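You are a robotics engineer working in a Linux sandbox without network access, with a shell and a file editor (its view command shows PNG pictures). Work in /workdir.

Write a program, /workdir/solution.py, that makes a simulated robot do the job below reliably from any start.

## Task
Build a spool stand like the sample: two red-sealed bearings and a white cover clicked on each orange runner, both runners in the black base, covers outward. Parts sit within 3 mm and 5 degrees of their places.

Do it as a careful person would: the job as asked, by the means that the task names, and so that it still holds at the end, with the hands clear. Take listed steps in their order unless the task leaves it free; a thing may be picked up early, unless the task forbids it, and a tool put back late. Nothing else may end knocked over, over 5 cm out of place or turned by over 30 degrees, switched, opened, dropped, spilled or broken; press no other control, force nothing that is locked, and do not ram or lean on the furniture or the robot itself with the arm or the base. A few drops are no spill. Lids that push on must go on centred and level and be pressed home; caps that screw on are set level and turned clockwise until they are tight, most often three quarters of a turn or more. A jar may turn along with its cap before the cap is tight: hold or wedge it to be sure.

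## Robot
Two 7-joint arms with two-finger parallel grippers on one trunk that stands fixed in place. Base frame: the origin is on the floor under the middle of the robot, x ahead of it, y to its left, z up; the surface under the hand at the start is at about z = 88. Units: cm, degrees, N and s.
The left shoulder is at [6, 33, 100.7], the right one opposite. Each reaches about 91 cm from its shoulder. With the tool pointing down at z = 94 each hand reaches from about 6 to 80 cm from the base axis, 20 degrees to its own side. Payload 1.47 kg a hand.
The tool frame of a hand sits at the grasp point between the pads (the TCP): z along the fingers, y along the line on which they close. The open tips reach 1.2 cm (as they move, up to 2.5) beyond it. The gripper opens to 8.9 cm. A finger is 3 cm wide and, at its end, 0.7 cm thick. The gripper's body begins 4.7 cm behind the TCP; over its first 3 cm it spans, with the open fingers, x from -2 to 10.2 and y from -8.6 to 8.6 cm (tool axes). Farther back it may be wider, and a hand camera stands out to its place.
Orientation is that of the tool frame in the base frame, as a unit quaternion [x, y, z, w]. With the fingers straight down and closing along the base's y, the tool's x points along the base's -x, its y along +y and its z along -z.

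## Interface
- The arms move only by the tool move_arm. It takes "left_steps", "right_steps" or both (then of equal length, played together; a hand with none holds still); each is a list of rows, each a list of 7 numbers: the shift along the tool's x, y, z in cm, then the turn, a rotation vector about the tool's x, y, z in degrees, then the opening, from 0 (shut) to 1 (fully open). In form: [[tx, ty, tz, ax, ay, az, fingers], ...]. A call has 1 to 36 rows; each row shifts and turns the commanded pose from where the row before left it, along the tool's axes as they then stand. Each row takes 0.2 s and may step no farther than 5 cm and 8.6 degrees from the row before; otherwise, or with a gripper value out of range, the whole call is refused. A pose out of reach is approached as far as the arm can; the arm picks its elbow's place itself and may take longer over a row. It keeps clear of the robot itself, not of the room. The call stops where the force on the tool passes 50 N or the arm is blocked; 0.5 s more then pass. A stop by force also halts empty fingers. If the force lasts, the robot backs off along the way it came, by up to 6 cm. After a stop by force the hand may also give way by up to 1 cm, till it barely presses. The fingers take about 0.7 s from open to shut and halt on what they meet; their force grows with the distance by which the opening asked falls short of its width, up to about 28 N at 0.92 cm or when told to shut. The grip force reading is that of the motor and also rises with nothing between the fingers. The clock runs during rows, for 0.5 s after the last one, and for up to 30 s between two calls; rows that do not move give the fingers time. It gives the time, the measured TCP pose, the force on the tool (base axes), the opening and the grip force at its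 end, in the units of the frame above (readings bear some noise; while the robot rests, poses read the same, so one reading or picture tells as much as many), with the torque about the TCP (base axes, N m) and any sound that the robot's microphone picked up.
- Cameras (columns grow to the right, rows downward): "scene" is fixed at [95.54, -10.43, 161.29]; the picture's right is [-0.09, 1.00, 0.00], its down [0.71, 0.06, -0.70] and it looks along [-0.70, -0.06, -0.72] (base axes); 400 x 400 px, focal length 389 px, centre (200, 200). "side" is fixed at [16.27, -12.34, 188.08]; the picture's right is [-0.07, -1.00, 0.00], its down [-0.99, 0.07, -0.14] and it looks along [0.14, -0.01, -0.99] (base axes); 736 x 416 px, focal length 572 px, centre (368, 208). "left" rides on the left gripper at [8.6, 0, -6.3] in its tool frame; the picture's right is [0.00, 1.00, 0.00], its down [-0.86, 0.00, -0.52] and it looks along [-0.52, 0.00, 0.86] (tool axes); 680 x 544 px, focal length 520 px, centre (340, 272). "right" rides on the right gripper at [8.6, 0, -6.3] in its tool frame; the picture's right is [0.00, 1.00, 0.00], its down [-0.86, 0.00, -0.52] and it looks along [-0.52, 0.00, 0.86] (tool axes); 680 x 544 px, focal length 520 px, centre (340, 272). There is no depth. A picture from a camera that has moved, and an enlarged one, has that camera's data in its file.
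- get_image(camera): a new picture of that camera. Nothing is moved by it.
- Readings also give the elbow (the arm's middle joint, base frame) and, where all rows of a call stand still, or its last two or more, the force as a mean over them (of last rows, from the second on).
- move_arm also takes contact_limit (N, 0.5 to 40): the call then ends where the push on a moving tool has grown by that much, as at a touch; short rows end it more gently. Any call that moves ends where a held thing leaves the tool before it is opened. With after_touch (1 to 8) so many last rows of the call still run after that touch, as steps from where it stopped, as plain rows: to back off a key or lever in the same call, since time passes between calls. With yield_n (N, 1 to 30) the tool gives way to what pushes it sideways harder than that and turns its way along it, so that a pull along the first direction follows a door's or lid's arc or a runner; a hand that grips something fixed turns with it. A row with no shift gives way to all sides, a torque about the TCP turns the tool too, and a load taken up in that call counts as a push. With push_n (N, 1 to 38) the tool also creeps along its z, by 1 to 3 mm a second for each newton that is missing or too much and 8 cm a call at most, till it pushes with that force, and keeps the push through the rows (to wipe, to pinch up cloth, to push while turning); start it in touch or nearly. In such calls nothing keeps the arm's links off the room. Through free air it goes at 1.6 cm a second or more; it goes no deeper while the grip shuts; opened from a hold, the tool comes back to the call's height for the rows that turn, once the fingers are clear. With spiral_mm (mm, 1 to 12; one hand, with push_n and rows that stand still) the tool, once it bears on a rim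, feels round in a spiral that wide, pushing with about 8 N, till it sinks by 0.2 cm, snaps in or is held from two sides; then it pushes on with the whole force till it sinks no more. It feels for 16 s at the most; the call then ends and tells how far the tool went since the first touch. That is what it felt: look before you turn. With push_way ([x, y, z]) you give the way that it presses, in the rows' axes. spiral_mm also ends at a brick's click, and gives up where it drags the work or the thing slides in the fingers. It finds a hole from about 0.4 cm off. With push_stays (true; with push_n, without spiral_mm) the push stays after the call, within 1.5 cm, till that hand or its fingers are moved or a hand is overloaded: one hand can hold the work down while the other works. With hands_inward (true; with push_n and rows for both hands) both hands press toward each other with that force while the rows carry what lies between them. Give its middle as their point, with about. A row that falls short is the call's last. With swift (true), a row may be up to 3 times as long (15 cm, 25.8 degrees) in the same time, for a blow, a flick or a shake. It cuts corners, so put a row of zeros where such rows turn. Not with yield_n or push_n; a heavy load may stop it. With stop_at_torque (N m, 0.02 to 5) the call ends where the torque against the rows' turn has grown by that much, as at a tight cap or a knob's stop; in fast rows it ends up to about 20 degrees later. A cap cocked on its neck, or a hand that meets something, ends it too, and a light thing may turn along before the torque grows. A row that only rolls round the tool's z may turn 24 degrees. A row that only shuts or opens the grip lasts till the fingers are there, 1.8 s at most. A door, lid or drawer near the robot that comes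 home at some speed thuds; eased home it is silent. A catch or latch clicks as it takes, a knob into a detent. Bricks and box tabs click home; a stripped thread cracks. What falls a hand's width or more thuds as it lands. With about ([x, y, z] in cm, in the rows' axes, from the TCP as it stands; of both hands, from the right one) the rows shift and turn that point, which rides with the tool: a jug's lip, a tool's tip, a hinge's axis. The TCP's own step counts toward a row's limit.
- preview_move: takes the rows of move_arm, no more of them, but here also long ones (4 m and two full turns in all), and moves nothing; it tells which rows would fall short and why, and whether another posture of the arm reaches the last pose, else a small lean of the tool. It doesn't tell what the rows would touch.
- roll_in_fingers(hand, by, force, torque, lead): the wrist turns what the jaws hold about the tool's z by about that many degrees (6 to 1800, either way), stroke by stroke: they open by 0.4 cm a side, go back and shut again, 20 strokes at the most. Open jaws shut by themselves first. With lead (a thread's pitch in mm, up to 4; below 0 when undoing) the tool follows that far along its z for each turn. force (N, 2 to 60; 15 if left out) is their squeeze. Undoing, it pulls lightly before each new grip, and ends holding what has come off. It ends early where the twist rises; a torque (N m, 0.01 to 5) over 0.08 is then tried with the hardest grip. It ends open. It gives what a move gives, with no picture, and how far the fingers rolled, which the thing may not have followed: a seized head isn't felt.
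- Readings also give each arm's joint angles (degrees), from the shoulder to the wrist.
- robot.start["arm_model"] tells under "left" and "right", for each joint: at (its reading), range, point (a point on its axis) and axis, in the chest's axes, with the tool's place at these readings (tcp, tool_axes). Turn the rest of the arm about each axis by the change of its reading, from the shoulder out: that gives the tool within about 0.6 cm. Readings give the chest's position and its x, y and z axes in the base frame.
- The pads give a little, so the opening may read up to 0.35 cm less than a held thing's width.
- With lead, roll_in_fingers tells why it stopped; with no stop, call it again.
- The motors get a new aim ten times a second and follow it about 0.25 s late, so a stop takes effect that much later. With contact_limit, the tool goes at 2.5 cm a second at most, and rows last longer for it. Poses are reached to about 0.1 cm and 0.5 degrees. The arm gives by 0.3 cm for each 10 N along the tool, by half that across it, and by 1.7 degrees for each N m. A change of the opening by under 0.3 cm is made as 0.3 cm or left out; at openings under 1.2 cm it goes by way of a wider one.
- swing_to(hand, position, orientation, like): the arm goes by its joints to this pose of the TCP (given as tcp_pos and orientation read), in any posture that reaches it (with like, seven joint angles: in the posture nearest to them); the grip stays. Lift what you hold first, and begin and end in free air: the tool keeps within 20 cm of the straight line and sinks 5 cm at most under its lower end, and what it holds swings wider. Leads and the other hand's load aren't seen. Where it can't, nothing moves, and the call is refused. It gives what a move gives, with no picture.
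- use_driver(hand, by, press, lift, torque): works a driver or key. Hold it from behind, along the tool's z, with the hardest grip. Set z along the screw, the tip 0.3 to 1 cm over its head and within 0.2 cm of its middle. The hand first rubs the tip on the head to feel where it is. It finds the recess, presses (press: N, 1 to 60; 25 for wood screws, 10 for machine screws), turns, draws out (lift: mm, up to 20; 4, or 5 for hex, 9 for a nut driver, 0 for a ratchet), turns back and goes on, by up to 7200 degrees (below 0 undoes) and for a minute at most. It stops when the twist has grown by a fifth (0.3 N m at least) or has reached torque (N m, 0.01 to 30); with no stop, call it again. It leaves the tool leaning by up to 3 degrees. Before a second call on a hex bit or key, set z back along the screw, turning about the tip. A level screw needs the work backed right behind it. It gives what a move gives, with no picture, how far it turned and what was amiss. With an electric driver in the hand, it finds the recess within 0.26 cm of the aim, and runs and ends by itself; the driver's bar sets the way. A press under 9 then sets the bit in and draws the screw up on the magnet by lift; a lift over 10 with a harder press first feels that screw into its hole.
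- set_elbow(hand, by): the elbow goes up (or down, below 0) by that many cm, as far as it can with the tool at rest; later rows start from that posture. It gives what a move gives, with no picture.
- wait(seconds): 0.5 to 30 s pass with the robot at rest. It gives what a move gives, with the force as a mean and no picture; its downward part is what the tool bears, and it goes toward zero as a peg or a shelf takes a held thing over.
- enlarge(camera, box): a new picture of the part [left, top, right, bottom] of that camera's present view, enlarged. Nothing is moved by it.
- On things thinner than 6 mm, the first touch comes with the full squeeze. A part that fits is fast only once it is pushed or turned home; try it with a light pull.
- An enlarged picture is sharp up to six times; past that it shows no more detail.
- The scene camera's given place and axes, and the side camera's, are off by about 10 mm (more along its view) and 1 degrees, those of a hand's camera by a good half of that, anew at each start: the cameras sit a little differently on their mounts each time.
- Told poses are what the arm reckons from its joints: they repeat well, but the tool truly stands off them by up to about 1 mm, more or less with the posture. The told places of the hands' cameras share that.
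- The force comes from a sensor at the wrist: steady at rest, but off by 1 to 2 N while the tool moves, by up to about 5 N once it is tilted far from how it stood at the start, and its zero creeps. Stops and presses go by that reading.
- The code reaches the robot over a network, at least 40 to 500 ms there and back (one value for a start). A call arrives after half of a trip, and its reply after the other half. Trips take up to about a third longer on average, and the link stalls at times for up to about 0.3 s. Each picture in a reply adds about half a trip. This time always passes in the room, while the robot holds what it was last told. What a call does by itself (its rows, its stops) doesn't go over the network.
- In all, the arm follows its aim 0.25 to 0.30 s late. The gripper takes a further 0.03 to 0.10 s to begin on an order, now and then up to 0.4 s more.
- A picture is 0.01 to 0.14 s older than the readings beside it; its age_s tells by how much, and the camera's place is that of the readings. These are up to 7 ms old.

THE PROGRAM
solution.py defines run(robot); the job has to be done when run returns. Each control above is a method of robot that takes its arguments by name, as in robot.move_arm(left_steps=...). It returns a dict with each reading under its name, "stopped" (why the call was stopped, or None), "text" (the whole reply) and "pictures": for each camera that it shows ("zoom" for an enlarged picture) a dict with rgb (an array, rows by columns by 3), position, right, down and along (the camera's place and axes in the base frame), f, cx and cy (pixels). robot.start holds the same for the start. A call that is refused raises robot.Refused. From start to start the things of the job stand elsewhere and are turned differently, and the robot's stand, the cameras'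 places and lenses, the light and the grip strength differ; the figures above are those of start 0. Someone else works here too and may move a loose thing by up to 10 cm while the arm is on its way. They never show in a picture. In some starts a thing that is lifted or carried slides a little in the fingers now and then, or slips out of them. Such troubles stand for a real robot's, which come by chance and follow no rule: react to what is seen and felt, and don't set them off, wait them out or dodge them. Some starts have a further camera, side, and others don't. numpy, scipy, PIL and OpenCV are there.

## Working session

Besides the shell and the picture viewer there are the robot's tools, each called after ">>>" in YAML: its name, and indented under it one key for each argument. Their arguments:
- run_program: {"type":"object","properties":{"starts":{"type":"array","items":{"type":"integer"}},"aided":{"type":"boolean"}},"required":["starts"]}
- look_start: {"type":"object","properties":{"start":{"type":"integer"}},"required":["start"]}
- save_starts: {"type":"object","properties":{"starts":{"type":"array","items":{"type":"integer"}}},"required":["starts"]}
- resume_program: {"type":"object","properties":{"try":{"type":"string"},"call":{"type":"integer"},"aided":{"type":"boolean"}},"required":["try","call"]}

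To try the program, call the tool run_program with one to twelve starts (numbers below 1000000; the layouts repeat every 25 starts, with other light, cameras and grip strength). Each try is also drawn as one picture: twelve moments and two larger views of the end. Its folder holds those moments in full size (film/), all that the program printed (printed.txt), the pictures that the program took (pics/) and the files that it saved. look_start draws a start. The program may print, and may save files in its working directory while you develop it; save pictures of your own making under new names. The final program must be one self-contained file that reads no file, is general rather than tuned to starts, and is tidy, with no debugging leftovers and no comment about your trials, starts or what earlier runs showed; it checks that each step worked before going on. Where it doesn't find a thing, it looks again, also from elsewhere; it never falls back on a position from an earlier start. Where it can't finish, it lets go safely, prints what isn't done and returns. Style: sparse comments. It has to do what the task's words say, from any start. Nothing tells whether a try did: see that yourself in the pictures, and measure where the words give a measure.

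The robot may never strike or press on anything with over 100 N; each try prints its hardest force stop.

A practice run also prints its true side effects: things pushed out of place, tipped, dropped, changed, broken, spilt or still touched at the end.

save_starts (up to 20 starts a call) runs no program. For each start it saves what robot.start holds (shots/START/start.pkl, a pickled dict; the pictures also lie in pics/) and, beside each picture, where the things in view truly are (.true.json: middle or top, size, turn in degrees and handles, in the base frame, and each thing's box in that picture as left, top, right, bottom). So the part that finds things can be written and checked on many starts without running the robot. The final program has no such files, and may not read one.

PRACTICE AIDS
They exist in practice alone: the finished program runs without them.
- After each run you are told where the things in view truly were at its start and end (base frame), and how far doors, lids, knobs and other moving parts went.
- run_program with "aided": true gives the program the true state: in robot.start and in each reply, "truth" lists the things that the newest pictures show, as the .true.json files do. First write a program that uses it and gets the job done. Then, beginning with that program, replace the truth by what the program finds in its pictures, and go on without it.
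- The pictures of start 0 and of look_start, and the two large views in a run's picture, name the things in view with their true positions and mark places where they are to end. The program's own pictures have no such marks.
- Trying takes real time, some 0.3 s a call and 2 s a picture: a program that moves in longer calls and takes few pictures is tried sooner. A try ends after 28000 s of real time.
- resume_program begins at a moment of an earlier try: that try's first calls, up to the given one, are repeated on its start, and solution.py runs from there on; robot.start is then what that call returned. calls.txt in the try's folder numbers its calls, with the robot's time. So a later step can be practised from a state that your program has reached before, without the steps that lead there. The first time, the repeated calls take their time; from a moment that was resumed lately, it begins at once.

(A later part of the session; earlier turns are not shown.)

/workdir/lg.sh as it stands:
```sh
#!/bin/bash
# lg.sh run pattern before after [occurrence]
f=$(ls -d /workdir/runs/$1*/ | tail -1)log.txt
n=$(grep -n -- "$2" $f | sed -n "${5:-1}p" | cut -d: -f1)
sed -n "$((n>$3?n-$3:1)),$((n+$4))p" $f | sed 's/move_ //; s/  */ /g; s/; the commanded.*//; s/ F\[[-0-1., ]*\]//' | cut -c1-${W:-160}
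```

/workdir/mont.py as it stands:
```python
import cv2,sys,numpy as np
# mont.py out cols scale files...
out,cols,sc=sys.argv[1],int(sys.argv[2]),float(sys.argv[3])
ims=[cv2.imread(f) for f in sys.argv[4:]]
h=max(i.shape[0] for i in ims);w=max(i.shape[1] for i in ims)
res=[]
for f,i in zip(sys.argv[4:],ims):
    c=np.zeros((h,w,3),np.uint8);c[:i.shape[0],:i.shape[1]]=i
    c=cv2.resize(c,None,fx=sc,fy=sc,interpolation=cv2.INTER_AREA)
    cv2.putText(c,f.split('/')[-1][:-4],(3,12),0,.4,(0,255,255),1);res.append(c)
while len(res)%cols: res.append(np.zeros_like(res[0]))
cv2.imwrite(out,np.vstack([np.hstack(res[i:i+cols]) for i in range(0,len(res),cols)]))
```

```bash
cd /workdir; W=170 ./lg.sh 028_start5013 "FORCED on runner" 0 36 3; ls runs/028_start5013/fit0[23]*.jpg | xargs -n1 basename | tr '\n' ' '
```

```text
FORCED on runner [-3.15 3.23] ['axle 1']
 #258 469.4 l (52.40,2.60,92.95 y5.5 t179.9) F[0.3, 0.0, 0.5] w3.67 j7=45 e28,127 
 #259 470.2 l (52.41,2.55,94.91 y5.4 t179.9) F[0.4, 0.6, 0.5] w3.67 j7=45 e28,127 
 #260 471.2 l (52.40,2.54,94.95 y5.4 t179.9) F[0.7, 0.2, 0.3] w0.95 j7=45 e28,127 
Setback: a bearing slipped out of the left hand.
> find bearing(52.40,2.54,88.00 y50.4 t0.0)
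 #261 472.6 l (52.39,2.54,94.94 y5.4 t179.9) F[0.7, 0.2, 0.3] w8.87 j7=45 e28,127 
> search L bearing(52.40,2.54,88.00 y50.4 t0.0)
 #262 475.0 l (48.20,2.68,114.18 y-0.1 t148.8) F[0.7, -0.9, -0.8] w8.87 j7=47 e31,130 
 #264 477.9 l (53.53,5.48,94.98 y-33.2 t179.6) F[0.4, 0.1, 0.3] w8.87 j7=2 e29,127 
 fit#265 refit (52.86,2.35,87.13 y-0.2 t6.2) d[0. 0. 0.][-0. 0. 0.] s0.00 n0
 fit#265 refit (52.50,2.35,87.99 y9.7 t0.0) d[-0.4 0. 0. ][0. 0. 9.93] s0.51 n39
 fit#265 refit (52.54,2.34,88.06 y9.7 t0.0) d[ 0.03 -0.01 0.08][ 0. 0. -0.] s0.62 n48
 fit#265 refit (52.50,2.35,87.99 y9.7 t0.0) d[-0.06 0.02 0. ][ 0. 0. -0.] s0.51 n39
> bring_near R runner(54.48,-1.40,88.00 y-16.7 t0.0)
 #266 484.7 l (48.45,2.25,114.14 y-0.2 t149.1) F[0.5, -1.1, -0.6] w8.87 j7=48 e31,130 
 fit#267 refit (52.84,2.41,88.10 y9.7 t0.0) d[ 0.29 0.03 -0.01][ 0. 0. -0.] s0.87 n53
 #268 487.0 l (42.40,12.27,114.19 y-0.2 t149.1) F[0.9, -1.2, -0.9] w8.87 j7=34 e34,128 
 fit#269 refit (52.90,2.12,88.10 y9.7 t0.0) d[ 0.3 -0.27 -0. ][ 0. 0. -0.] s0.70 n39
 fit#269 refit (52.92,2.08,87.98 y9.7 t0.0) d[ 0.02 -0.04 -0. ][ 0. 0. -0.] s0.70 n39
 #270 491.0 l (54.47,-7.66,114.20 y0.1 t148.9) F[0.6, -1.2, -0.8] w8.87 j7=60 e26,128 
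 fit#271 refit (52.72,2.75,88.11 y9.7 t0.0) d[0.23 0.39 0.01][ 0. 0. -0.] s1.00 n58
> slide_free bearing(52.56,2.33,88.10 y9.7 t0.0)
> drag L bearing(52.56,2.33,88.10 y9.7 t0.0) 
 #272 495.1 l (54.47,-7.64,114.21 y0.1 t148.9) F[0.6, -1.0, -0.9] w0.0 j7=60 e26,128 
 #273 498.0 l (49.02,4.72,94.74 y-33.1 t154.7) F[1.0, -1.2, 0.3] w0.0 j7=-4 e30,130 
 fit#274 refit (53.06,2.33,88.13 y9.7 t0.0) d[ 0.5 -0.09 0.03][ 0. 0. -0.] s0.50 n52
 fit#274 refit (53.07,2.33,87.98 y9.7 t0.0) d[0. 0. 0.][ 0. 0. -0.] s0.48 n49
 #275 500.8 l (53.35,2.09,94.07 y-33.7 t155.2) F[0.8, -1.0, 0.4] w0.0 j7=4 e30,129 
 #276 501.8 l (53.36,2.15,93.14 y-33.1 t155.1) F[0.6, -1.1, 0.3] w0.0 j7=5 e30,129 7 
 #277 503.6 l (53.37,2.09,92.66 y-33.1 t155.1) F[1.1, -0.8, 0.4] w0.0 j7=6 e30,129 3 TOUCH 
 #278 505.5 l (54.89,4.79,92.42 y-33.1 t155.1) F[0.7, -0.9, 0.1] w0.0 j7=-0 e30,129 
 #279 506.6 l (54.89,4.71,96.46 y-33.0 t155.2) F[1.0, -0.8, -0.2] w0.0 j7=-3 e30,130 
> find bearing(54.56,4.93,88.13 y9.7 t0.0)
 #280 508.0 l (54.89,4.73,96.42 y-33.3 t155.1) F[0.7, -1.0, 0.2] w8.87 j7=-3 e30,130 
> search L bearing(54.56,4.93,88.13 y9.7 t0.0)
 #281 510.3 l (50.31,4.93,114.13 y-0.3 t148.6) F[0.7, -1.1, -0.9] w8.87 j7=41 e30,130 
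fit0206.jpg fit0208.jpg fit0211.jpg fit0226.jpg fit0229.jpg fit0236.jpg fit0237.jpg fit0239.jpg fit0245.jpg fit0248.jpg fit0255.jpg fit0265.jpg fit0267.jpg fit0269.jpg fit0271.jpg fit0274.jpg fit0284.jpg fit0286.jpg fit0288.jpg fit0292.jpg fit0349.jpg fit0353.jpg fit0355.jpg fit0357.jpg fit0359.jpg fit0362.jpg fit0364.jpg fit0366.jpg fit0369.jpg 
```

```bash
cd /workdir; sed -n '1,/^def detect(/p' src/b_vision.py
```

```text
# ---------------------------------------------------------------- seeing

ON_TABLE = (3, 3, 0.1, 0, 0, 30)
FLUSH = (3, 3, 0.02, 0, 0, 30)
ANYHOW = (3, 3, 1.5, 10, 10, 30)


def ramp(values, zero, one):
    return np.clip((values - zero) / (one - zero), 0, 1)


def told_pose(picture):
    axes = np.column_stack([picture[key] for key in ('right', 'down', 'along')])
    return frame(Rotation.from_matrix(axes).as_matrix(), picture['position'])


class Camera:
    """The lens of a picture, set at a pose, with the things that may stand in its view."""

    def __init__(self, picture, pose, blockers):
        self.pose, self.blockers = pose, blockers
        self.f, self.middle = picture['f'], np.array([picture['cx'], picture['cy']]) - 0.5
        self.size = np.array(np.shape(picture['rgb'])[1::-1])

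    def project(self, points, camera=None):
        local = apply(inv(self.pose if camera is None else camera), points)
        return self.middle + self.f * local[..., :2] / np.maximum(local[..., 2:], 0.5)

    def depth(self, points):
        return apply(inv(self.pose), points)[..., 2]

    def on_plane(self, pixels, z):
        rays = np.c_[(pixels - self.middle) / self.f, np.ones(len(pixels))] @ self.pose[:3, :3].T
        return self.pose[:3, 3] + rays * (z - self.pose[2, 3]) / np.minimum(rays[:, 2:], -0.05)

    def scale(self, point):
        return self.f / max(self.depth(point), 1.0)

    def inside(self, pixels, margin=0):
        return np.all((pixels >= margin) & (pixels <= self.size - 1 - margin), -1)

    def mask(self, shape):
        mask = np.zeros(self.size[::-1], np.uint8)
        for _, points in shape.solids:
            if self.depth(points).min() > 1:
                cv2.fillConvexPoly(mask, cv2.convexHull(np.rint(self.project(points)).astype(np.int32)), 1)
        return mask > 0

    def first_hits(self, solids, pixels):
        """For each pixel's ray, the depth and the colour of the nearest solid."""
        rays = np.c_[(pixels - self.middle) / self.f, np.ones(len(pixels))]
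        depth, colours = np.full(len(pixels), np.inf), np.full(len(pixels), '', 'U6')
        to_camera = inv(self.pose)
        for colour, points in solids:
            faces = ConvexHull(apply(to_camera, points)).equations
            slope = rays @ faces[:, :3].T
            cut = -faces[:, 3] / np.where(abs(slope) < 1e-9, 1e-9, slope)
            enter, leave = np.where(slope < 0, cut, 0).max(1), np.where(slope >= 0, cut, np.inf).min(1)
            hit = (enter < leave) & (enter < depth)
            depth[hit], colours[hit] = enter[hit], colour
        return depth, colours

    def share_seen(self, shape, pose):
        """How much of the shape lies in the picture and behind nothing."""
        grid = np.array(list(itertools.product(np.linspace(0.04, 0.96, 7), np.linspace(0.1, 0.9, 4), (0.2, 0.9))))
        points = apply(pose, shape.points.min(0) + grid * np.ptp(shape.points, axis=0))
        pixels = self.project(points)
        free = self.first_hits(self.blockers.solids, pixels)[0] > self.depth(points) - 0.5
        return np.mean(self.inside(pixels, 12) & free)


def smoothed(picture):
    return cv2.GaussianBlur(np.asarray(picture['rgb'], np.float32), (0, 0), 0.8) + 6


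def tones_of(rgb):
    """Red against green, green against blue, and brightness, all as logarithms."""
    return np.log(rgb) @ np.float32([[1, 0, 0], [-1, 1, 1], [0, -1, 0]])


def wood_tone(pictures):
    """The warmest colour that fills a good share of the pictures."""
    tones = np.concatenate([tones_of(smoothed(picture)[::4, ::4]) for picture in pictures])
    warmth = tones[..., :2].sum(-1)
    low, high = np.percentile(warmth, (75, 90))
    return np.median(tones[(warmth > low) & (warmth < high)], 0)


class View(Camera):
    """A hand camera's picture, with colours judged against the wood of the table."""

    def __init__(self, picture, correction, blockers, wood):
        self.picture, self.told = picture, told_pose(picture)
        super().__init__(picture, self.told @ correction, blockers)
        rgb = smoothed(picture)
        tones, (red, green, blue) = tones_of(rgb), cv2.split(rgb)
        woody = np.all(abs(tones - wood)[..., :2] < (0.11, 0.12), -1)
        self.wood = np.median(tones[woody][::7], 0) if woody.mean() > 0.12 else wood
        warm, yellow, light = cv2.split(tones - self.wood)
        grey = ramp(warm + yellow, -0.1, -0.26)
        self.likeness = {
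            'orange': ramp(warm, 0.15, 0.35) * ramp(yellow, -0.02, 0.1),
            'red': ramp(warm - yellow, 0.15, 0.33) * ramp(yellow, 0.08, -0.02),
            'white': grey * ramp(light, -1.25, -0.95),
            'black': np.maximum(grey * ramp(light, 0.0, -0.3), ramp(light, -0.6, -0.9)),
            'bright': grey * ramp(light, -0.45, -0.2),
            'wood': ramp(abs(warm - 0.03), 0.14, 0.08) * ramp(abs(yellow - 0.03), 0.18, 0.1) * (light > -1.1),
        }
        self.lit, self.channels = light > -0.65, np.log([red, green, blue])
        # Linear mixes that vanish on the surroundings, so that shadows do not shift an edge.
        self.signal = {
            'orange': red - np.exp(self.wood[0]) * green,
            'red': red - green,
            'white': blue - 0.7 * np.exp(-self.wood[0] - self.wood[1]) * red,
            'black': -40 * np.log(red),
            'hole': -40 * np.log(green),
            'crease': 40 * np.log(red),
        }

    def behind(self, shapes):
        """The same view, with these shapes in its way as well."""
        view = copy.copy(self)
        view.blockers = sum(shapes, self.blockers)
        return view

    def sample(self, image, pixels):
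        pixels = np.asarray(pixels, np.float32)
        grid = pixels.reshape(len(pixels), -1, 2)
        values = cv2.remap(image, grid, None, cv2.INTER_LINEAR, borderMode=cv2.BORDER_REPLICATE)
        return values.reshape(pixels.shape[:-1])


def along_curve(points, pixels, spacing):
    """Evenly spread points of a closed convex curve, and the outward normals of its picture."""
    sides = np.roll(pixels, -1, 0) - pixels
    lengths = norm(sides, axis=1) + 1e-9
    ends = np.cumsum(lengths)
    count = max(int(ends[-1] / spacing), 12)
    places = (np.arange(count) + 0.5) * ends[-1] / count
    side = np.searchsorted(ends, places)
    rest = ((ends[side] - places) / lengths[side])[:, None]
    sense = np.sign(np.sum(pixels[:, 0] * sides[:, 1] - pixels[:, 1] * sides[:, 0]))
    normals = sense * sides[side, ::-1] * (1, -1) / lengths[side, None]
    return points[side] * rest + np.roll(points, -1, 0)[side] * (1 - rest), normals


def visible_edges(view, shape, pose, fine=True):
    """Points of the shape at which the picture should change colour: points, normals, colours."""
    placed = shape.at(pose)
    spacing = np.clip(0.12 * view.scale(placed.centre), 2.5, 8)
    curves = []
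    for colour, points in placed.solids:
        if colour != 'steel':
            pixels = view.project(points)
            hull = cv2.convexHull(pixels.astype(np.float32), returnPoints=False)[:, 0]
            curves.append((*along_curve(points[hull], pixels[hull], spacing), colour))
    for colour, points, face, side in placed.marks:
        if (fine or colour == 'red') and angle_between(face, view.pose[:3, 3] - points[0]) < 68:
            points, normals = along_curve(points, view.project(points), 0.7 * spacing)
            curves.append((points, side * normals, colour))
    if not curves:
        return np.zeros((0, 3)), np.zeros((0, 2)), np.zeros(0, 'U6')
    points, normals = (np.vstack([curve[i] for curve in curves]) for i in (0, 1))
    colours = np.concatenate([[colour] * len(spread) for spread, _, colour in curves])
    pixels = view.project(points)
    probes = np.vstack([pixels + reach * normals for reach in (-2, 1, 3, 7)])
    depth, behind = (a.reshape(4, -1) for a in view.first_hits(placed.solids + view.blockers.solids, probes))
    hidden = (depth < view.depth(points) - 0.3) & (behind != colours)
    blends = (behind[1:] == colours) | ((behind[1:] == 'steel') & (colours == 'white'))
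    keep = view.inside(pixels, 5) & ~hidden[:3].any(0) & ~blends[:2].any(0)
    # A side face that shows only as a thin strip has two edges that cannot be told apart.
    crease, same = colours == 'crease', behind[1:] == behind[0]
    strip = crease & same[0] & ~same[2]
    beside = (cdist(pixels, pixels[strip]) < 8) & (normals @ normals[strip].T > 0.95)
    keep &= ~beside.any(1) & (~crease | same.all(0))
    return apply(inv(pose), points[keep]), normals[keep], colours[keep]


def find_edges(view, pixels, normals, colours, reach):
    """How far along each normal the picture's edge lies; NaN where there is none."""
    steps = np.arange(-int(reach) - 6, int(reach) + 6.1, 0.5)
    lines, across = pixels[:, None] + steps[:, None] * normals[:, None], normals[:, None, ::-1] * (1.5, -1.5)
    offsets = np.full(len(pixels), np.nan)

    def fall(image, rows):
        signal = sum(view.sample(image, lines[rows] + k * across[rows]) for k in (-1, 0, 1)) / 3
        return -ndimage.gaussian_filter1d(signal, 1.5, axis=1, order=1)

    def note_peaks(rows, strength, allowed):
        peak = np.where(allowed, strength, -np.inf).argmax(1).clip(1, len(steps) - 2)
        before, top, after = (strength[np.arange(len(rows)), peak + k] for k in (-1, 0, 1))
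        found = np.any(allowed, -1) & (top >= before) & (top >= after) & (top > 0.5)
        exact = steps[peak] + 0.25 * (after - before) / np.maximum(2 * top - before - after, 1e-6)
        offsets[rows[found]] = exact[found]

    for colour in set(colours):
        rows = np.flatnonzero(colours == colour)
        strength, allowed = fall(view.signal[colour], rows), abs(steps) <= min(reach, 5)
        if colour in view.likeness:
            likeness = view.sample(view.likeness[colour], lines[rows])
            change = ndimage.correlate1d(likeness, np.r_[np.ones(8), 0, -np.ones(8)] / 8, axis=1, mode='nearest')
            score = change * (abs(steps) <= reach) * (1 - 0.3 * abs(steps) / reach)
            allowed = (abs(steps - steps[score.argmax(1), None]) <= 3) & (score.max(1, keepdims=True) > 0.25)
        note_peaks(rows, abs(strength) if colour == 'crease' else strength, allowed)
    # In shade or gloss a colour is lost; close to the expected place any clear edge will do.
    rows = np.flatnonzero(np.isnan(offsets) & (colours != 'red') & (colours != 'crease'))
    if reach < 6 and len(rows):
        note_peaks(rows, 30 * norm([fall(channel, rows) for channel in view.channels], axis=0), abs(steps) <= 3)
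    return offsets


class Fit:
    """The pose at which a shape's edges match a picture.

    freedom gives the expected error of the guess along and about `axes`; 0 holds that part fixed.
    """

    def __init__(self, view, shape, guess, freedom=ON_TABLE, axes=np.eye(3), search=1.0):
        self.view, self.shape, self.pose, self.score, self.count = view, shape, guess, 0.0, 0
        pivot = frame(axes, apply(guess, shape.centre))
        local, freedom = inv(pivot) @ guess, np.array(freedom, float)
        scale = view.scale(pivot[:3, 3])
        state = np.zeros(6)

        def posed(values):
            return pivot @ twist(values * freedom) @ local

        for part in (1, 0.7, 0.35, 0.15, 0, 0) if search else (0, 0, 0):
            reach = max(part * search * scale, 4)
            points, normals, colours = visible_edges(view, shape, posed(state), reach < 6 and part < 0.3)
            if len(points) < 12:
                return
            pixels = view.project(apply(posed(state), points))
            offsets = find_edges(view, pixels, normals, colours, reach)
            seen = np.isfinite(offsets)
            if seen.sum() < 10:
                return
            points, normals, targets = points[seen], normals[seen], (pixels + offsets[:, None] * normals)[seen]

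            def misses(values):
                return np.sum((view.project(apply(posed(values), points)) - targets) * normals, 1)

            miss = misses(state)
            slopes = np.column_stack([(misses(state + 1e-3 * unit) - miss) / 1e-3 for unit in np.eye(6)])
            for softness in (1, 0.5, 0.3, 0.2, 0.15):
                weighted = slopes.T * 0.3 / (1 + (miss / (softness * reach)) ** 2) * (4 / reach) ** 2
                state -= np.linalg.solve(weighted @ slopes + np.eye(6), weighted @ miss + state)
                miss = misses(state)
        close = abs(miss) < max(1.3, 0.035 * scale)
        weights = np.where(colours == 'crease', 0.3, 1.0)
        self.pose, self.count, self.score = posed(state), int(close.sum()), weights[seen][close].sum() / weights.sum()
        self.points, self.normals, self.targets = points[close], normals[close], targets[close]

    def merit(self):
        return self.score * min(self.count, 40)

    def convincing(self, least):
        """Most of the shape is in view, its edges match and its faces have the right colours."""
        view, placed = self.view, self.shape.at(self.pose)
        if self.score < least or self.count < 30 or view.share_seen(self.shape, self.pose) < 0.4:
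            return False
        pixels = np.argwhere(view.mask(placed))[::11, ::-1]
        colours = view.first_hits(placed.solids + view.blockers.solids, pixels)[1]
        return all(view.sample(view.likeness[colour], pixels[colours == colour]).mean() > 0.55
                   for colour, share in (('orange', 0.15), ('black', 0.15), ('white', 0.45))
                   if np.mean(colours == colour) > share)

    def stands_alone(self):
        """There is mostly wood around it and no runner on it, so it is no piece of something bigger."""
        view, placed = self.view, self.shape.at(self.pose)
        gap = ndimage.distance_transform_edt(~view.mask(placed)) / view.scale(placed.centre)
        around = (gap > 0.35) & (gap < 1.1) & ~view.mask(view.blockers)
        bare = self.shape is SHAPES['runner'] or view.likeness['orange'][gap == 0].mean() < 0.15
        return bare and around.any() and view.likeness['wood'][around].mean() > 0.65


def best_fit(view, shape, guesses, freedom=ON_TABLE, axes=np.eye(3), search=1.0):
    best = max((Fit(view, shape, guess, freedom, axes, search) for guess in guesses), key=Fit.merit)
    return restarted(best, 0.2, freedom, axes, 0)


def restarted(fit, distance, freedom, axes, search):
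    """A middling fit may have caught on a shadow or a seam of the table; tries again from round about."""
    nearby = [fit.pose @ shift(*step) for step in circle((0, 0), distance, 4)] if 0.3 < fit.score < 0.8 else []
    return max([fit] + [Fit(fit.view, fit.shape, guess, freedom, axes, search) for guess in nearby], key=Fit.merit)


def blobs(view, colours, known):
    """Pixel lists of the patches that have one of these colours and belong to no known shape."""
    mask = np.uint8((sum(view.likeness[colour] for colour in colours) > 0.5) & ~view.mask(sum(known, view.blockers)))
    if colours == ('red',):
        mask = cv2.morphologyEx(mask, cv2.MORPH_CLOSE, np.ones((7, 7)))
    else:
        mask = cv2.morphologyEx(mask, cv2.MORPH_OPEN, np.ones((7, 7)))
    count, labels, stats, _ = cv2.connectedComponentsWithStats(mask)
    return [np.argwhere(labels == i)[:, ::-1] for i in range(1, count) if stats[i, cv2.CC_STAT_AREA] > 15]


def tilted_bearings(view, pixels, table):
    """The poses of a bearing, tilted either way, at which its seal would show as this patch."""
    eye, outline = view.pose[:3, 3], cv2.convexHull(np.float32(pixels))[:, 0]
    rays = view.on_plane(along_curve(outline, outline, 1)[0], table) - eye
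    rays /= norm(rays, axis=1, keepdims=True)
    major = np.linalg.eigh(np.cov(rays.T))[1][:, 2]
    ahead = rays.mean(0) / norm(rays.mean(0))
    long, short = np.ptp(rays @ major), np.ptp(rays @ np.cross(ahead, major))
    height = np.clip(eye[2] + ahead[2] * 2 * SEAL_RADIUS / long, table + BEARING_HEIGHT, table + 3)
    minor = np.cross(major, ahead) / norm(np.cross(major, ahead))
    facing = frame(np.column_stack([np.cross(ahead, minor), minor, -ahead]), eye + ahead * (height - eye[2]) / ahead[2])
    tilt = np.degrees(np.arccos(min(short / long, 1)))
    return [facing @ turn(x=sense * tilt) @ shift(z=-BEARING_HEIGHT) for sense in (-1, 1)]


def detect(view, part, table, freedom=ON_TABLE, rest=np.eye(4), known=()):
```

```bash
cd /workdir; sed -n '/^class Shape/,$p' src/a_geom.py
```

```text
class Shape:
    """Convex solids, and closed curves on their faces, each with its colour."""

    def __init__(self, solids, marks=()):
        self.solids, self.marks = list(solids), list(marks)
        self.points = np.vstack([points for _, points in self.solids])
        self.centre = (self.points.min(0) + self.points.max(0)) / 2

    def at(self, pose):
        return Shape([(colour, apply(pose, points)) for colour, points in self.solids],
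                     [(colour, apply(pose, points), pose[:3, :3] @ face, side)
                      for colour, points, face, side in self.marks])

    def lowest(self, pose):
        return apply(pose, self.points)[:, 2].min()

    def laid(self, pose, table, roll=0):
        """The pose set down on the table, with this roll about its length; with None, tilted as it is."""
        lying = frame(pose[:3, :3]) if roll is None else turn(z=heading(pose[:3, 0])) @ turn(x=roll)
        x, y, _ = apply(pose, self.centre) - apply(lying, self.centre)
        return shift(x, y, table - self.lowest(lying)) @ lying

    def plain(self):
        return Shape(('steel', points) for _, points in self.solids)

    def __add__(self, other):
        return Shape(self.solids + other.solids, self.marks + other.marks)


def plate_outline():
    half = np.array([(5.6, 0), (5.6, 2.25), (5.42, 2.99), (4.9, 3.5), (4.43, WIDTH)])
    return np.vstack([half, half[::-1] * (-1, 1)])


def creases(outline, z0, z1):
    return [('crease', level(outline, z1), UP, 1), ('crease', level(outline, z0), -UP, 1)]


def runner_shape():
    tongue = np.vstack([prism(rectangle(-2.5, 2.5, 0.15 - TONGUE, 0.3), 0, PLATE),
                        prism(rectangle(-2.35, 2.35, -TONGUE, 0), 0.15, PLATE - 0.15)])
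    pegs = [np.vstack([prism(circle(at, 0.38), PLATE, PEG_TOP - 0.12), level(circle(at, 0.3), PEG_TOP)])
            for at in (*AXLES, MIDDLE_PEG)]
    block = prism(rectangle(-2.58, 2.58, 0.2, 1.98), PLATE, COVER_SEAT)
    return Shape([('orange', points) for points in (prism(plate_outline(), 0, PLATE), tongue, block, *pegs)],
                 creases(plate_outline(), 0, PLATE))


def cover_shape():
    rib = prism(rectangle(-2.3, 2.3, 2.0, 2.3), PLATE, PLATE + RIB)
    holes = [('hole', level(circle(at, 0.4), z), face, 1)
             for at in (*AXLES, MIDDLE_PEG) for z, face in ((PLATE, UP), (0, -UP))]
    return Shape([('white', prism(plate_outline(), 0, PLATE)), ('white', rib)],
                 holes + creases(plate_outline(), 0, PLATE))


def bearing_shape():
    seals = [('red', level(circle((0, 0), radius, 48), z), face, side)
             for radius, side in ((SEAL_RADIUS, 1), (0.595, -1)) for z, face in ((BEARING_HEIGHT, UP), (0, -UP))]
    return Shape([('steel', prism(circle((0, 0), BEARING_RADIUS), 0, BEARING_HEIGHT))], seals)


def base_shape():
    corners = np.vstack([circle(at, 0.6, 16) for at in rectangle(-5.6, 5.6, -3.4, 3.4)])
    slots = [level(rectangle(-2.53, 2.53, y - 0.42, y + 0.42), BASE_HEIGHT) for y in (-SLOT_OFFSET, SLOT_OFFSET)]
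    return Shape([('black', prism(corners, 0, BASE_HEIGHT))], [('hole', slot, UP, 1) for slot in slots])


SHAPES = {'runner': runner_shape(), 'cover': cover_shape(), 'bearing': bearing_shape(), 'base': base_shape()}


class Part:
    """A loose part, with whatever has been mounted on it."""

    def __init__(self, kind, pose=None):
        self.kind, self.pose = kind, pose
        self.mounted = {}
        self.fastened = self.lost = self.fallen = self.elusive = self.dragged = False
        self.searches = 0
        self.search = 0.25 if kind == 'bearing' else 1.0

    @property
    def shape(self):
        """After a fall, loose bearings may be gone, so their seals are not looked for."""
        unsure = self.fallen and not self.fastened
        return sum(((part.shape.plain() if unsure and part.kind == 'bearing' else part.shape).at(SEATS[seat])
                    for seat, part in self.mounted.items()), SHAPES[self.kind])

    @property
    def centre(self):
        return apply(self.pose, SHAPES[self.kind].centre)

    @property
    def outline(self):
        return footprint(apply(self.pose, self.shape.points), 0.5)

    @property
    def rests(self):
        """The ways in which it may lie."""
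        if self.kind in ('bearing', 'base') or not self.fallen:
            return [np.eye(4)]
        tilted = [ON_PEG_AND_TONGUE] if self.kind == 'runner' and not self.fastened else []
        return [turn(x=angle) for angle in (0, 180, 90, -90, *tilted)]

    @property
    def askew(self):
        """Whether it stands on edge or rests on something else."""
        upright = self.pose[2, 2]
        flat = self.shape.laid(self.pose, TABLE, 0 if upright > 0 else 180)
        lift = (self.centre - apply(flat, SHAPES[self.kind].centre))[2]
        return self.fallen and (-0.97 < upright < 0.993 or lift > 0.28)

    @property
    def on_rim(self):
        return self.kind == 'bearing' and self.pose[2, 2] < 0.6

    @property
    def pieces(self):
        """The part itself and what is mounted on it, each with its pose."""
        return [(self, self.pose)] + [(item, self.pose @ SEATS[seat]) for seat, item in self.mounted.items()]

    def fall(self):
        self.lost = self.fallen = True
        self.pose = shift(*self.centre[:2], TABLE) @ turn(z=heading(self.pose[:3, 0]))

    def settle(self, table):
        """Takes it to rest on the table; face down it may lie tilted, on the rib."""
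        self.fallen = self.pose[2, 2] < 0
        self.pose = self.shape.laid(self.pose, table, None if self.fallen else 0)

    def limited(self, freedom):
        """The turn of a bearing that lies flat does not show."""
        return np.array(freedom) * (1, 1, 1, 1, 1, self.kind != 'bearing' or self.fallen)

    @property
    def colours(self):
        own = {'runner': 'orange', 'cover': 'bright', 'bearing': 'red', 'base': 'black'}[self.kind]
        return (own, 'bright') if 'cover' in self.mounted else (own,)


SEATS = {
    'axle 1': shift(*AXLES[0], BEARING_SEAT),
    'axle 2': shift(*AXLES[1], BEARING_SEAT),
    'cover': shift(z=COVER_SEAT),
    'slot 1': shift(0, PLATE / 2 - SLOT_OFFSET, BASE_HEIGHT) @ turn(x=90),
    'slot 2': turn(z=180) @ shift(0, PLATE / 2 - SLOT_OFFSET, BASE_HEIGHT) @ turn(x=90),
}


def tip_reach(opening):
    """How far the finger tips stand beyond the TCP; the fingers swing on 5.5 cm links."""
    return np.sqrt(5.5 ** 2 - (opening / 2 - 0.9) ** 2) - 3.0


def finger_shape(opening):
    inner, tip = opening / 2, tip_reach(opening)
    return Shape(('steel', prism(rectangle(-1.6, 1.6, side * inner, side * (inner + thick)), -4.0, end))
                 for side in (-1, 1) for thick, end in ((0.75, tip), (1.4, tip - 1.8)))
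```

```bash
cd /workdir; R=runs/028_start5013; python3 mont.py v/m.png 3 0.75 $R/fit0265.jpg $R/fit0271.jpg $R/fit0274.jpg $R/fit0349.jpg $R/fit0355.jpg $R/fit0369.jpg; ls $R/pics | tail -5
```

```text
665_left.png
667_left.json
667_left.png
670_scene.json
670_scene.png
```

View /workdir/v/m.png

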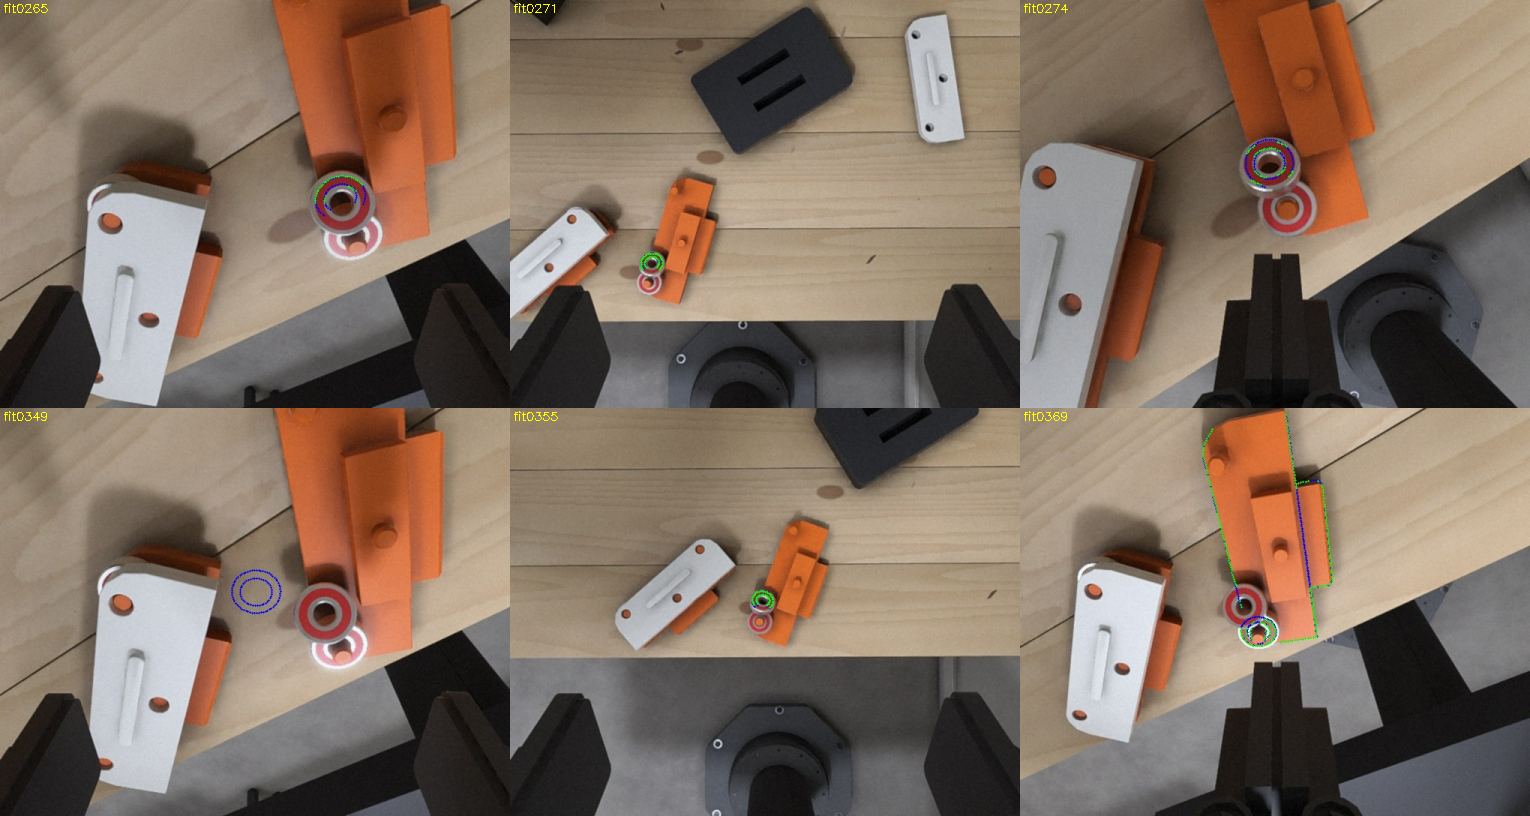

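```bash
cd /workdir; for s in 5014 5016 5018 5021; do echo == $s; n=$(grep -n "FORCED" runs/028_start$s/log.txt | tail -1 | cut -d: -f1); grep -nE "^>|Setback|FORCED" runs/028_start$s/log.txt | awk -F: -v n=$n '$1>=n' | cut -c1-110 | head -26; done
```

```text
== 5014
280:FORCED on runner [-2.55  3.01] ['axle 1']
284:Setback: a bearing slipped out of the right hand.
286:> find bearing(49.31,3.56,88.00 y-67.3 t0.0)
288:> search L bearing(49.31,3.56,88.00 y-67.3 t0.0)
293:> search L bearing(49.48,3.10,87.33 y-1.1 t3.7)
301:> straighten bearing(49.51,3.46,89.34 y-1.0 t23.9)
311:> slide_free bearing(49.51,3.46,89.34 y-1.0 t23.9)
312:> drag L runner(46.74,0.58,88.08 y-81.5 t0.0) 
313:Setback: the runner is out of reach.
315:> find bearing(49.51,3.46,89.34 y-1.0 t23.9)
316:> search L bearing(49.51,3.46,89.34 y-1.0 t23.9)
327:Setback: a bearing cannot be found.
329:> find bearing(49.51,3.46,89.34 y-1.0 t23.9)
330:> search L bearing(49.51,3.46,89.34 y-1.0 t23.9)
344:> straighten bearing(49.02,5.11,88.90 y150.1 t0.6)
354:> slide_free bearing(49.02,5.11,88.90 y150.1 t0.6)
355:> drag L bearing(49.02,5.11,88.90 y150.1 t0.6) 
356:Setback: the bearing is out of reach.
358:> straighten bearing(49.02,5.11,88.90 y150.1 t0.6)
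368:> slide_free bearing(49.02,5.11,88.90 y150.1 t0.6)
369:> drag L bearing(49.02,5.11,88.90 y150.1 t0.6) 
370:Setback: the bearing is out of reach.
372:> straighten bearing(49.02,5.11,88.90 y150.1 t0.6)
382:> slide_free bearing(49.02,5.11,88.90 y150.1 t0.6)
383:> drag L bearing(49.02,5.11,88.90 y150.1 t0.6) 
384:Setback: the bearing is out of reach.
== 5016
154:FORCED on runner [1.43 2.16] []
158:Setback: a bearing slipped out of the left hand.
159:> find bearing(44.68,13.55,88.00 y-11.0 t0.0)
164:> search L bearing(44.68,13.55,88.00 y-11.0 t0.0)
175:> pick L bearing(38.02,-17.15,88.00 y0.0 t0.0) grip(w2.20 lean0 x0.0)
180:> search L bearing(38.02,-17.15,88.00 y0.0 t0.0)
187:Setback: a bearing cannot be found.
188:> find bearing(38.02,-17.15,88.00 y0.0 t0.0)
190:> search R bearing(38.02,-17.15,88.00 y0.0 t0.0)
218:Setback: a bearing cannot be found.
221:> find bearing(38.02,-17.15,88.00 y0.0 t0.0)
222:> search R bearing(38.02,-17.15,88.00 y0.0 t0.0)
249:Setback: a bearing cannot be found.
251:> find bearing(38.02,-17.15,88.00 y0.0 t0.0)
252:> search R bearing(38.02,-17.15,88.00 y0.0 t0.0)
274:Setback: a bearing cannot be found.
276:> find bearing(38.02,-17.15,88.00 y0.0 t0.0)
277:> search R bearing(38.02,-17.15,88.00 y0.0 t0.0)
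301:Setback: a bearing cannot be found.
304:> find bearing(38.02,-17.15,88.00 y0.0 t0.0)
305:> search R bearing(38.02,-17.15,88.00 y0.0 t0.0)
334:Setback: the right hand has no room for its arm.
336:> find bearing(38.02,-17.15,88.00 y0.0 t0.0)
337:> search R bearing(38.02,-17.15,88.00 y0.0 t0.0)
365:Setback: the right hand has no room for its arm.
367:> find bearing(38.02,-17.15,88.00 y0.0 t0.0)
== 5018
268:FORCED on runner [3.83 0.82] []
272:Setback: a bearing slipped out of the left hand.
274:> find bearing(33.34,11.10,88.00 y90.6 t0.0)
282:> straighten bearing(33.36,11.19,88.77 y1.3 t0.1)
292:> slide_free bearing(33.36,11.19,88.77 y1.3 t0.1)
293:> drag L bearing(33.36,11.19,88.77 y1.3 t0.1) 
302:> find bearing(30.34,11.16,88.75 y1.7 t0.1)
304:> search L bearing(30.34,11.16,88.75 y1.7 t0.1)
308:> search L bearing(30.90,11.20,88.70 y-95.8 t54.0)
310:> straighten bearing(30.88,11.20,89.06 y-94.6 t55.7)
311:> topple bearing(30.88,11.20,89.06 y-94.6 t55.7)
317:> find bearing(31.17,11.19,88.00 y-94.6 t0.0)
319:> search L bearing(31.17,11.19,88.00 y-94.6 t0.0)
323:> search L bearing(30.85,11.21,88.67 y-96.3 t54.2)
325:> straighten bearing(30.88,11.23,89.14 y-94.0 t55.8)
326:> topple bearing(30.88,11.23,89.14 y-94.0 t55.8)
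332:> find bearing(31.17,11.22,88.00 y-94.0 t0.0)
334:> search L bearing(31.17,11.22,88.00 y-94.0 t0.0)
338:> search L bearing(32.00,11.19,89.20 y-93.2 t50.4)
342:> search L bearing(30.91,11.25,89.13 y-94.9 t55.7)
346:> straighten bearing(31.07,11.51,88.92 y-130.8 t58.9)
347:> topple bearing(31.07,11.51,88.92 y-130.8 t58.9)
353:> find bearing(31.30,11.32,88.00 y-130.8 t0.0)
355:> search L bearing(31.30,11.32,88.00 y-130.8 t0.0)
359:> search L bearing(30.83,11.01,89.17 y-93.9 t56.6)
361:> straighten bearing(30.84,11.00,89.20 y-94.2 t56.1)
== 5021
165:FORCED on runner [-2.95  3.04] ['axle 1']
169:Setback: a bearing slipped out of the right hand.
170:> find bearing(50.74,3.26,88.00 y72.1 t0.0)
172:> search L bearing(50.74,3.26,88.00 y72.1 t0.0)
186:Setback: a bearing cannot be found.
187:> find bearing(50.74,3.26,88.00 y72.1 t0.0)
188:> search L bearing(50.74,3.26,88.00 y72.1 t0.0)
200:Setback: a bearing cannot be found.
201:> find bearing(50.74,3.26,88.00 y72.1 t0.0)
202:> search L bearing(50.74,3.26,88.00 y72.1 t0.0)
213:Setback: a bearing cannot be found.
216:> find bearing(50.74,3.26,88.00 y72.1 t0.0)
217:> search L bearing(50.74,3.26,88.00 y72.1 t0.0)
229:Setback: a bearing cannot be found.
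232:> find bearing(50.74,3.26,88.00 y72.1 t0.0)
233:> search L bearing(50.74,3.26,88.00 y72.1 t0.0)
243:Setback: a bearing cannot be found.
246:> find bearing(50.74,3.26,88.00 y72.1 t0.0)
247:> search L bearing(50.74,3.26,88.00 y72.1 t0.0)
258:Setback: a bearing cannot be found.
260:> find bearing(50.74,3.26,88.00 y72.1 t0.0)
261:> search L bearing(50.74,3.26,88.00 y72.1 t0.0)
273:Setback: a bearing cannot be found.
278:> find bearing(50.74,3.26,88.00 y72.1 t0.0)
279:> search L bearing(50.74,3.26,88.00 y72.1 t0.0)
287:Setback: a bearing cannot be found.
```

```bash
cd /workdir; W=130 ./lg.sh 028_start5016 "FORCED on runner" 0 36 1; echo; W=130 ./lg.sh 028_start5016 "no room for its arm" 4 2 1; grep -n "edge" runs/028_start5016/log.txt | tail -1 | cut -c1-500
```

```text
FORCED on runner [1.43 2.16] []
 #135 312.2 l (44.66,13.57,92.98 y-71.0 t179.8) F[0.3, 0.7, -0.3] w3.67 j7=-45 e31,130 
 #136 313.4 l (44.63,13.59,94.96 y-71.0 t179.8) F[-0.1, 0.5, -0.2] w3.67 j7=-45 e32,130 
 #137 315.2 l (44.68,13.54,94.97 y-71.0 t179.8) F[0.1, 0.6, -0.1] w1.0 j7=-45 e32,130 
Setback: a bearing slipped out of the left hand.
> find bearing(44.68,13.55,88.00 y-11.0 t0.0)
 #138 317.0 l (44.68,13.54,94.97 y-71.0 t179.8) F[0.1, 0.6, -0.3] w8.85 j7=-45 e32,130 
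 #139 319.7 l (41.96,14.55,100.23 y-26.6 t179.7) F[0.2, 0.5, 0.0] w8.85 j7=-2 e32,130 
 fit#140 found_seated (42.03,13.21,88.10 y-49.1 t0.0) d[-0.01 -0.02 0. ][ 0. 0. -0.05] s0.54 n187
 sits axle 2 False s0.00 n0 d[0. 0. 0.]0.0 s0.00 n0 d[0. 0. 0.]0.0
> search L bearing(44.68,13.55,88.00 y-11.0 t0.0)
 #141 323.9 l (40.52,13.51,114.17 y-0.3 t148.7) F[1.8, 0.6, 0.0] w8.85 j7=30 e34,127 
 #143 326.8 l (34.53,23.54,114.11 y0.0 t148.9) F[2.0, 0.8, 0.1] w8.85 j7=19 e37,121 
 #145 330.3 l (46.57,3.50,114.16 y0.0 t149.0) F[1.9, 0.7, -0.1] w8.85 j7=43 e30,130 
 #147 333.4 l (36.20,13.54,113.30 y0.5 t129.3) F[2.7, 0.9, 0.2] w8.85 j7=40 e36,120 
 #149 336.8 l (48.54,27.58,114.26 y0.1 t148.9) F[1.8, 1.0, 0.0] w8.85 j7=13 e35,128 
 #151 340.9 l (30.45,-0.46,114.14 y-0.1 t148.9) F[1.8, 1.0, 0.1] w8.85 j7=54 e33,127 
 #153 344.6 l (29.04,-16.97,95.65 y-26.9 t179.8) F[0.3, 1.1, -0.3] w8.85 j7=51 e24,126 
 fit#154 refit (30.32,-17.36,87.93 y3.2 t0.1) d[0.06 0.1 0.1 ][-0.67 0.43 3.02] s1.00 n108
 fit#154 refit (30.39,-17.40,88.09 y6.7 t0.0) d[ 0.07 -0.04 -0. ][0. 0. 3.43] s1.00 n108
 fit#154 refit (30.37,-17.39,88.03 y6.7 t0.0) d[-0.02 0.02 -0.06][0. 0. 0.] s1.00 n108
> pick L bearing(38.02,-17.15,88.00 y0.0 t0.0) grip(w2.20 lean0 x0.0)
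 #155 347.7 l (29.04,-16.96,95.66 y-26.8 t179.8) F[0.2, 0.9, -0.2] w3.27 j7=51 e24,126 
 #156 349.7 l (36.94,-16.54,95.87 y-29.8 t179.7) F[0.1, 0.6, 0.0] w3.27 j7=42 e23,124 
 fit#157 refit (38.02,-17.15,88.00 y0.0 t0.0) d[0. 0. 0.][0. 0. 0.] s0.00 n0
 fit#157 refit (38.02,-17.15,88.10 y0.0 t0.0) d[0. 0. 0.][0. 0. 0.] s0.00 n0
> search L bearing(38.02,-17.15,88.00 y0.0 t0.0)
 #158 353.0 l (33.92,-17.09,114.27 y-0.1 t148.9) F[1.9, 1.2, 0.0] w3.27 j7=81 e24,128 
 #160 356.0 l (29.90,-7.19,114.18 y-0.3 t148.9) F[2.0, 1.1, 0.0] w3.27 j7=71 e32,130 
 #162 358.8 l (35.23,-18.89,114.22 y-0.1 t149.1) F[1.9, 0.9, 0.2] w3.27 j7=81 e22,127 
 #164 361.5 l (33.45,-17.13,113.33 y0.7 t129.2) F[3.0, 1.2, 0.2] w3.27 j7=96 e25,129 
 #166 364.7 l (41.91,-3.13,114.20 y0.2 t148.9) F[1.7, 1.1, 0.0] w3.27 j7=60 e31,130 
 #168 368.2 l (25.29,-18.95,114.15 y-0.1 t148.9) F[1.9, 1.1, 0.1] w3.27 j7=90 e23,128 
Setback: a bearing cannot be found.
> find bearing(38.02,-17.15,88.00 y0.0 t0.0)
 #170 370.5 r (30.03,-35.00,114.02 y-0.0 t179.8) w8.88 j7=-5 e-32,126 
> search R bearing(38.02,-17.15,88.00 y0.0 t0.0)

 #351 692.6 r (19.84,-6.43,104.02 y161.5 t180.0) F[-0.2, 0.7, -0.2] w8.88 j7=-122 e-36,125 
 #352 693.9 swing r (19.83,-6.41,104.02 y161.4 t179.9) F[-0.6, 0.4, -0.6] w8.88 j7=-123 e-35,125 
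 #353 695.2 r (18.88,-9.01,103.95 y176.6 t179.9) F[-0.4, 0.3, -0.2] w8.88 j7=-138 e-38,124 
 #354 696.5 swing r (18.94,-9.01,104.01 y176.4 t180.0) F[-0.4, 0.6, -0.4] w8.88 j7=-137 e-38,124 
Setback: the right hand has no room for its arm.
 #355 702.2 r (29.96,-34.99,113.87 y-0.1 t179.7) F[-0.4, 0.6, -0.3] w8.88 j7=-30 e-17,124 
> find bearing(38.02,-17.15,88.00 y0.0 t0.0)
42:  edge 28.0 base(55.37,-6.00,88.00 y-178.0 t0.0) cover(38.59,-26.65,88.00 y-92.7 t0.0) cover(50.58,-16.83,88.00 y121.9 t0.0) runner(36.08,6.69,88.00 y51.2 t0.0) runner(46.30,14.83,88.00 y-79.0 t0.0) bearing(33.52,-10.58,88.00 y0.0 t0.0) bearing(38.02,-17.15,88.00 y0.0 t0.0) bearing(44.97,-4.04,88.00 y0.0 t0.0) bearing(39.28,-7.82,88.00 y0.0 t0.0)
```

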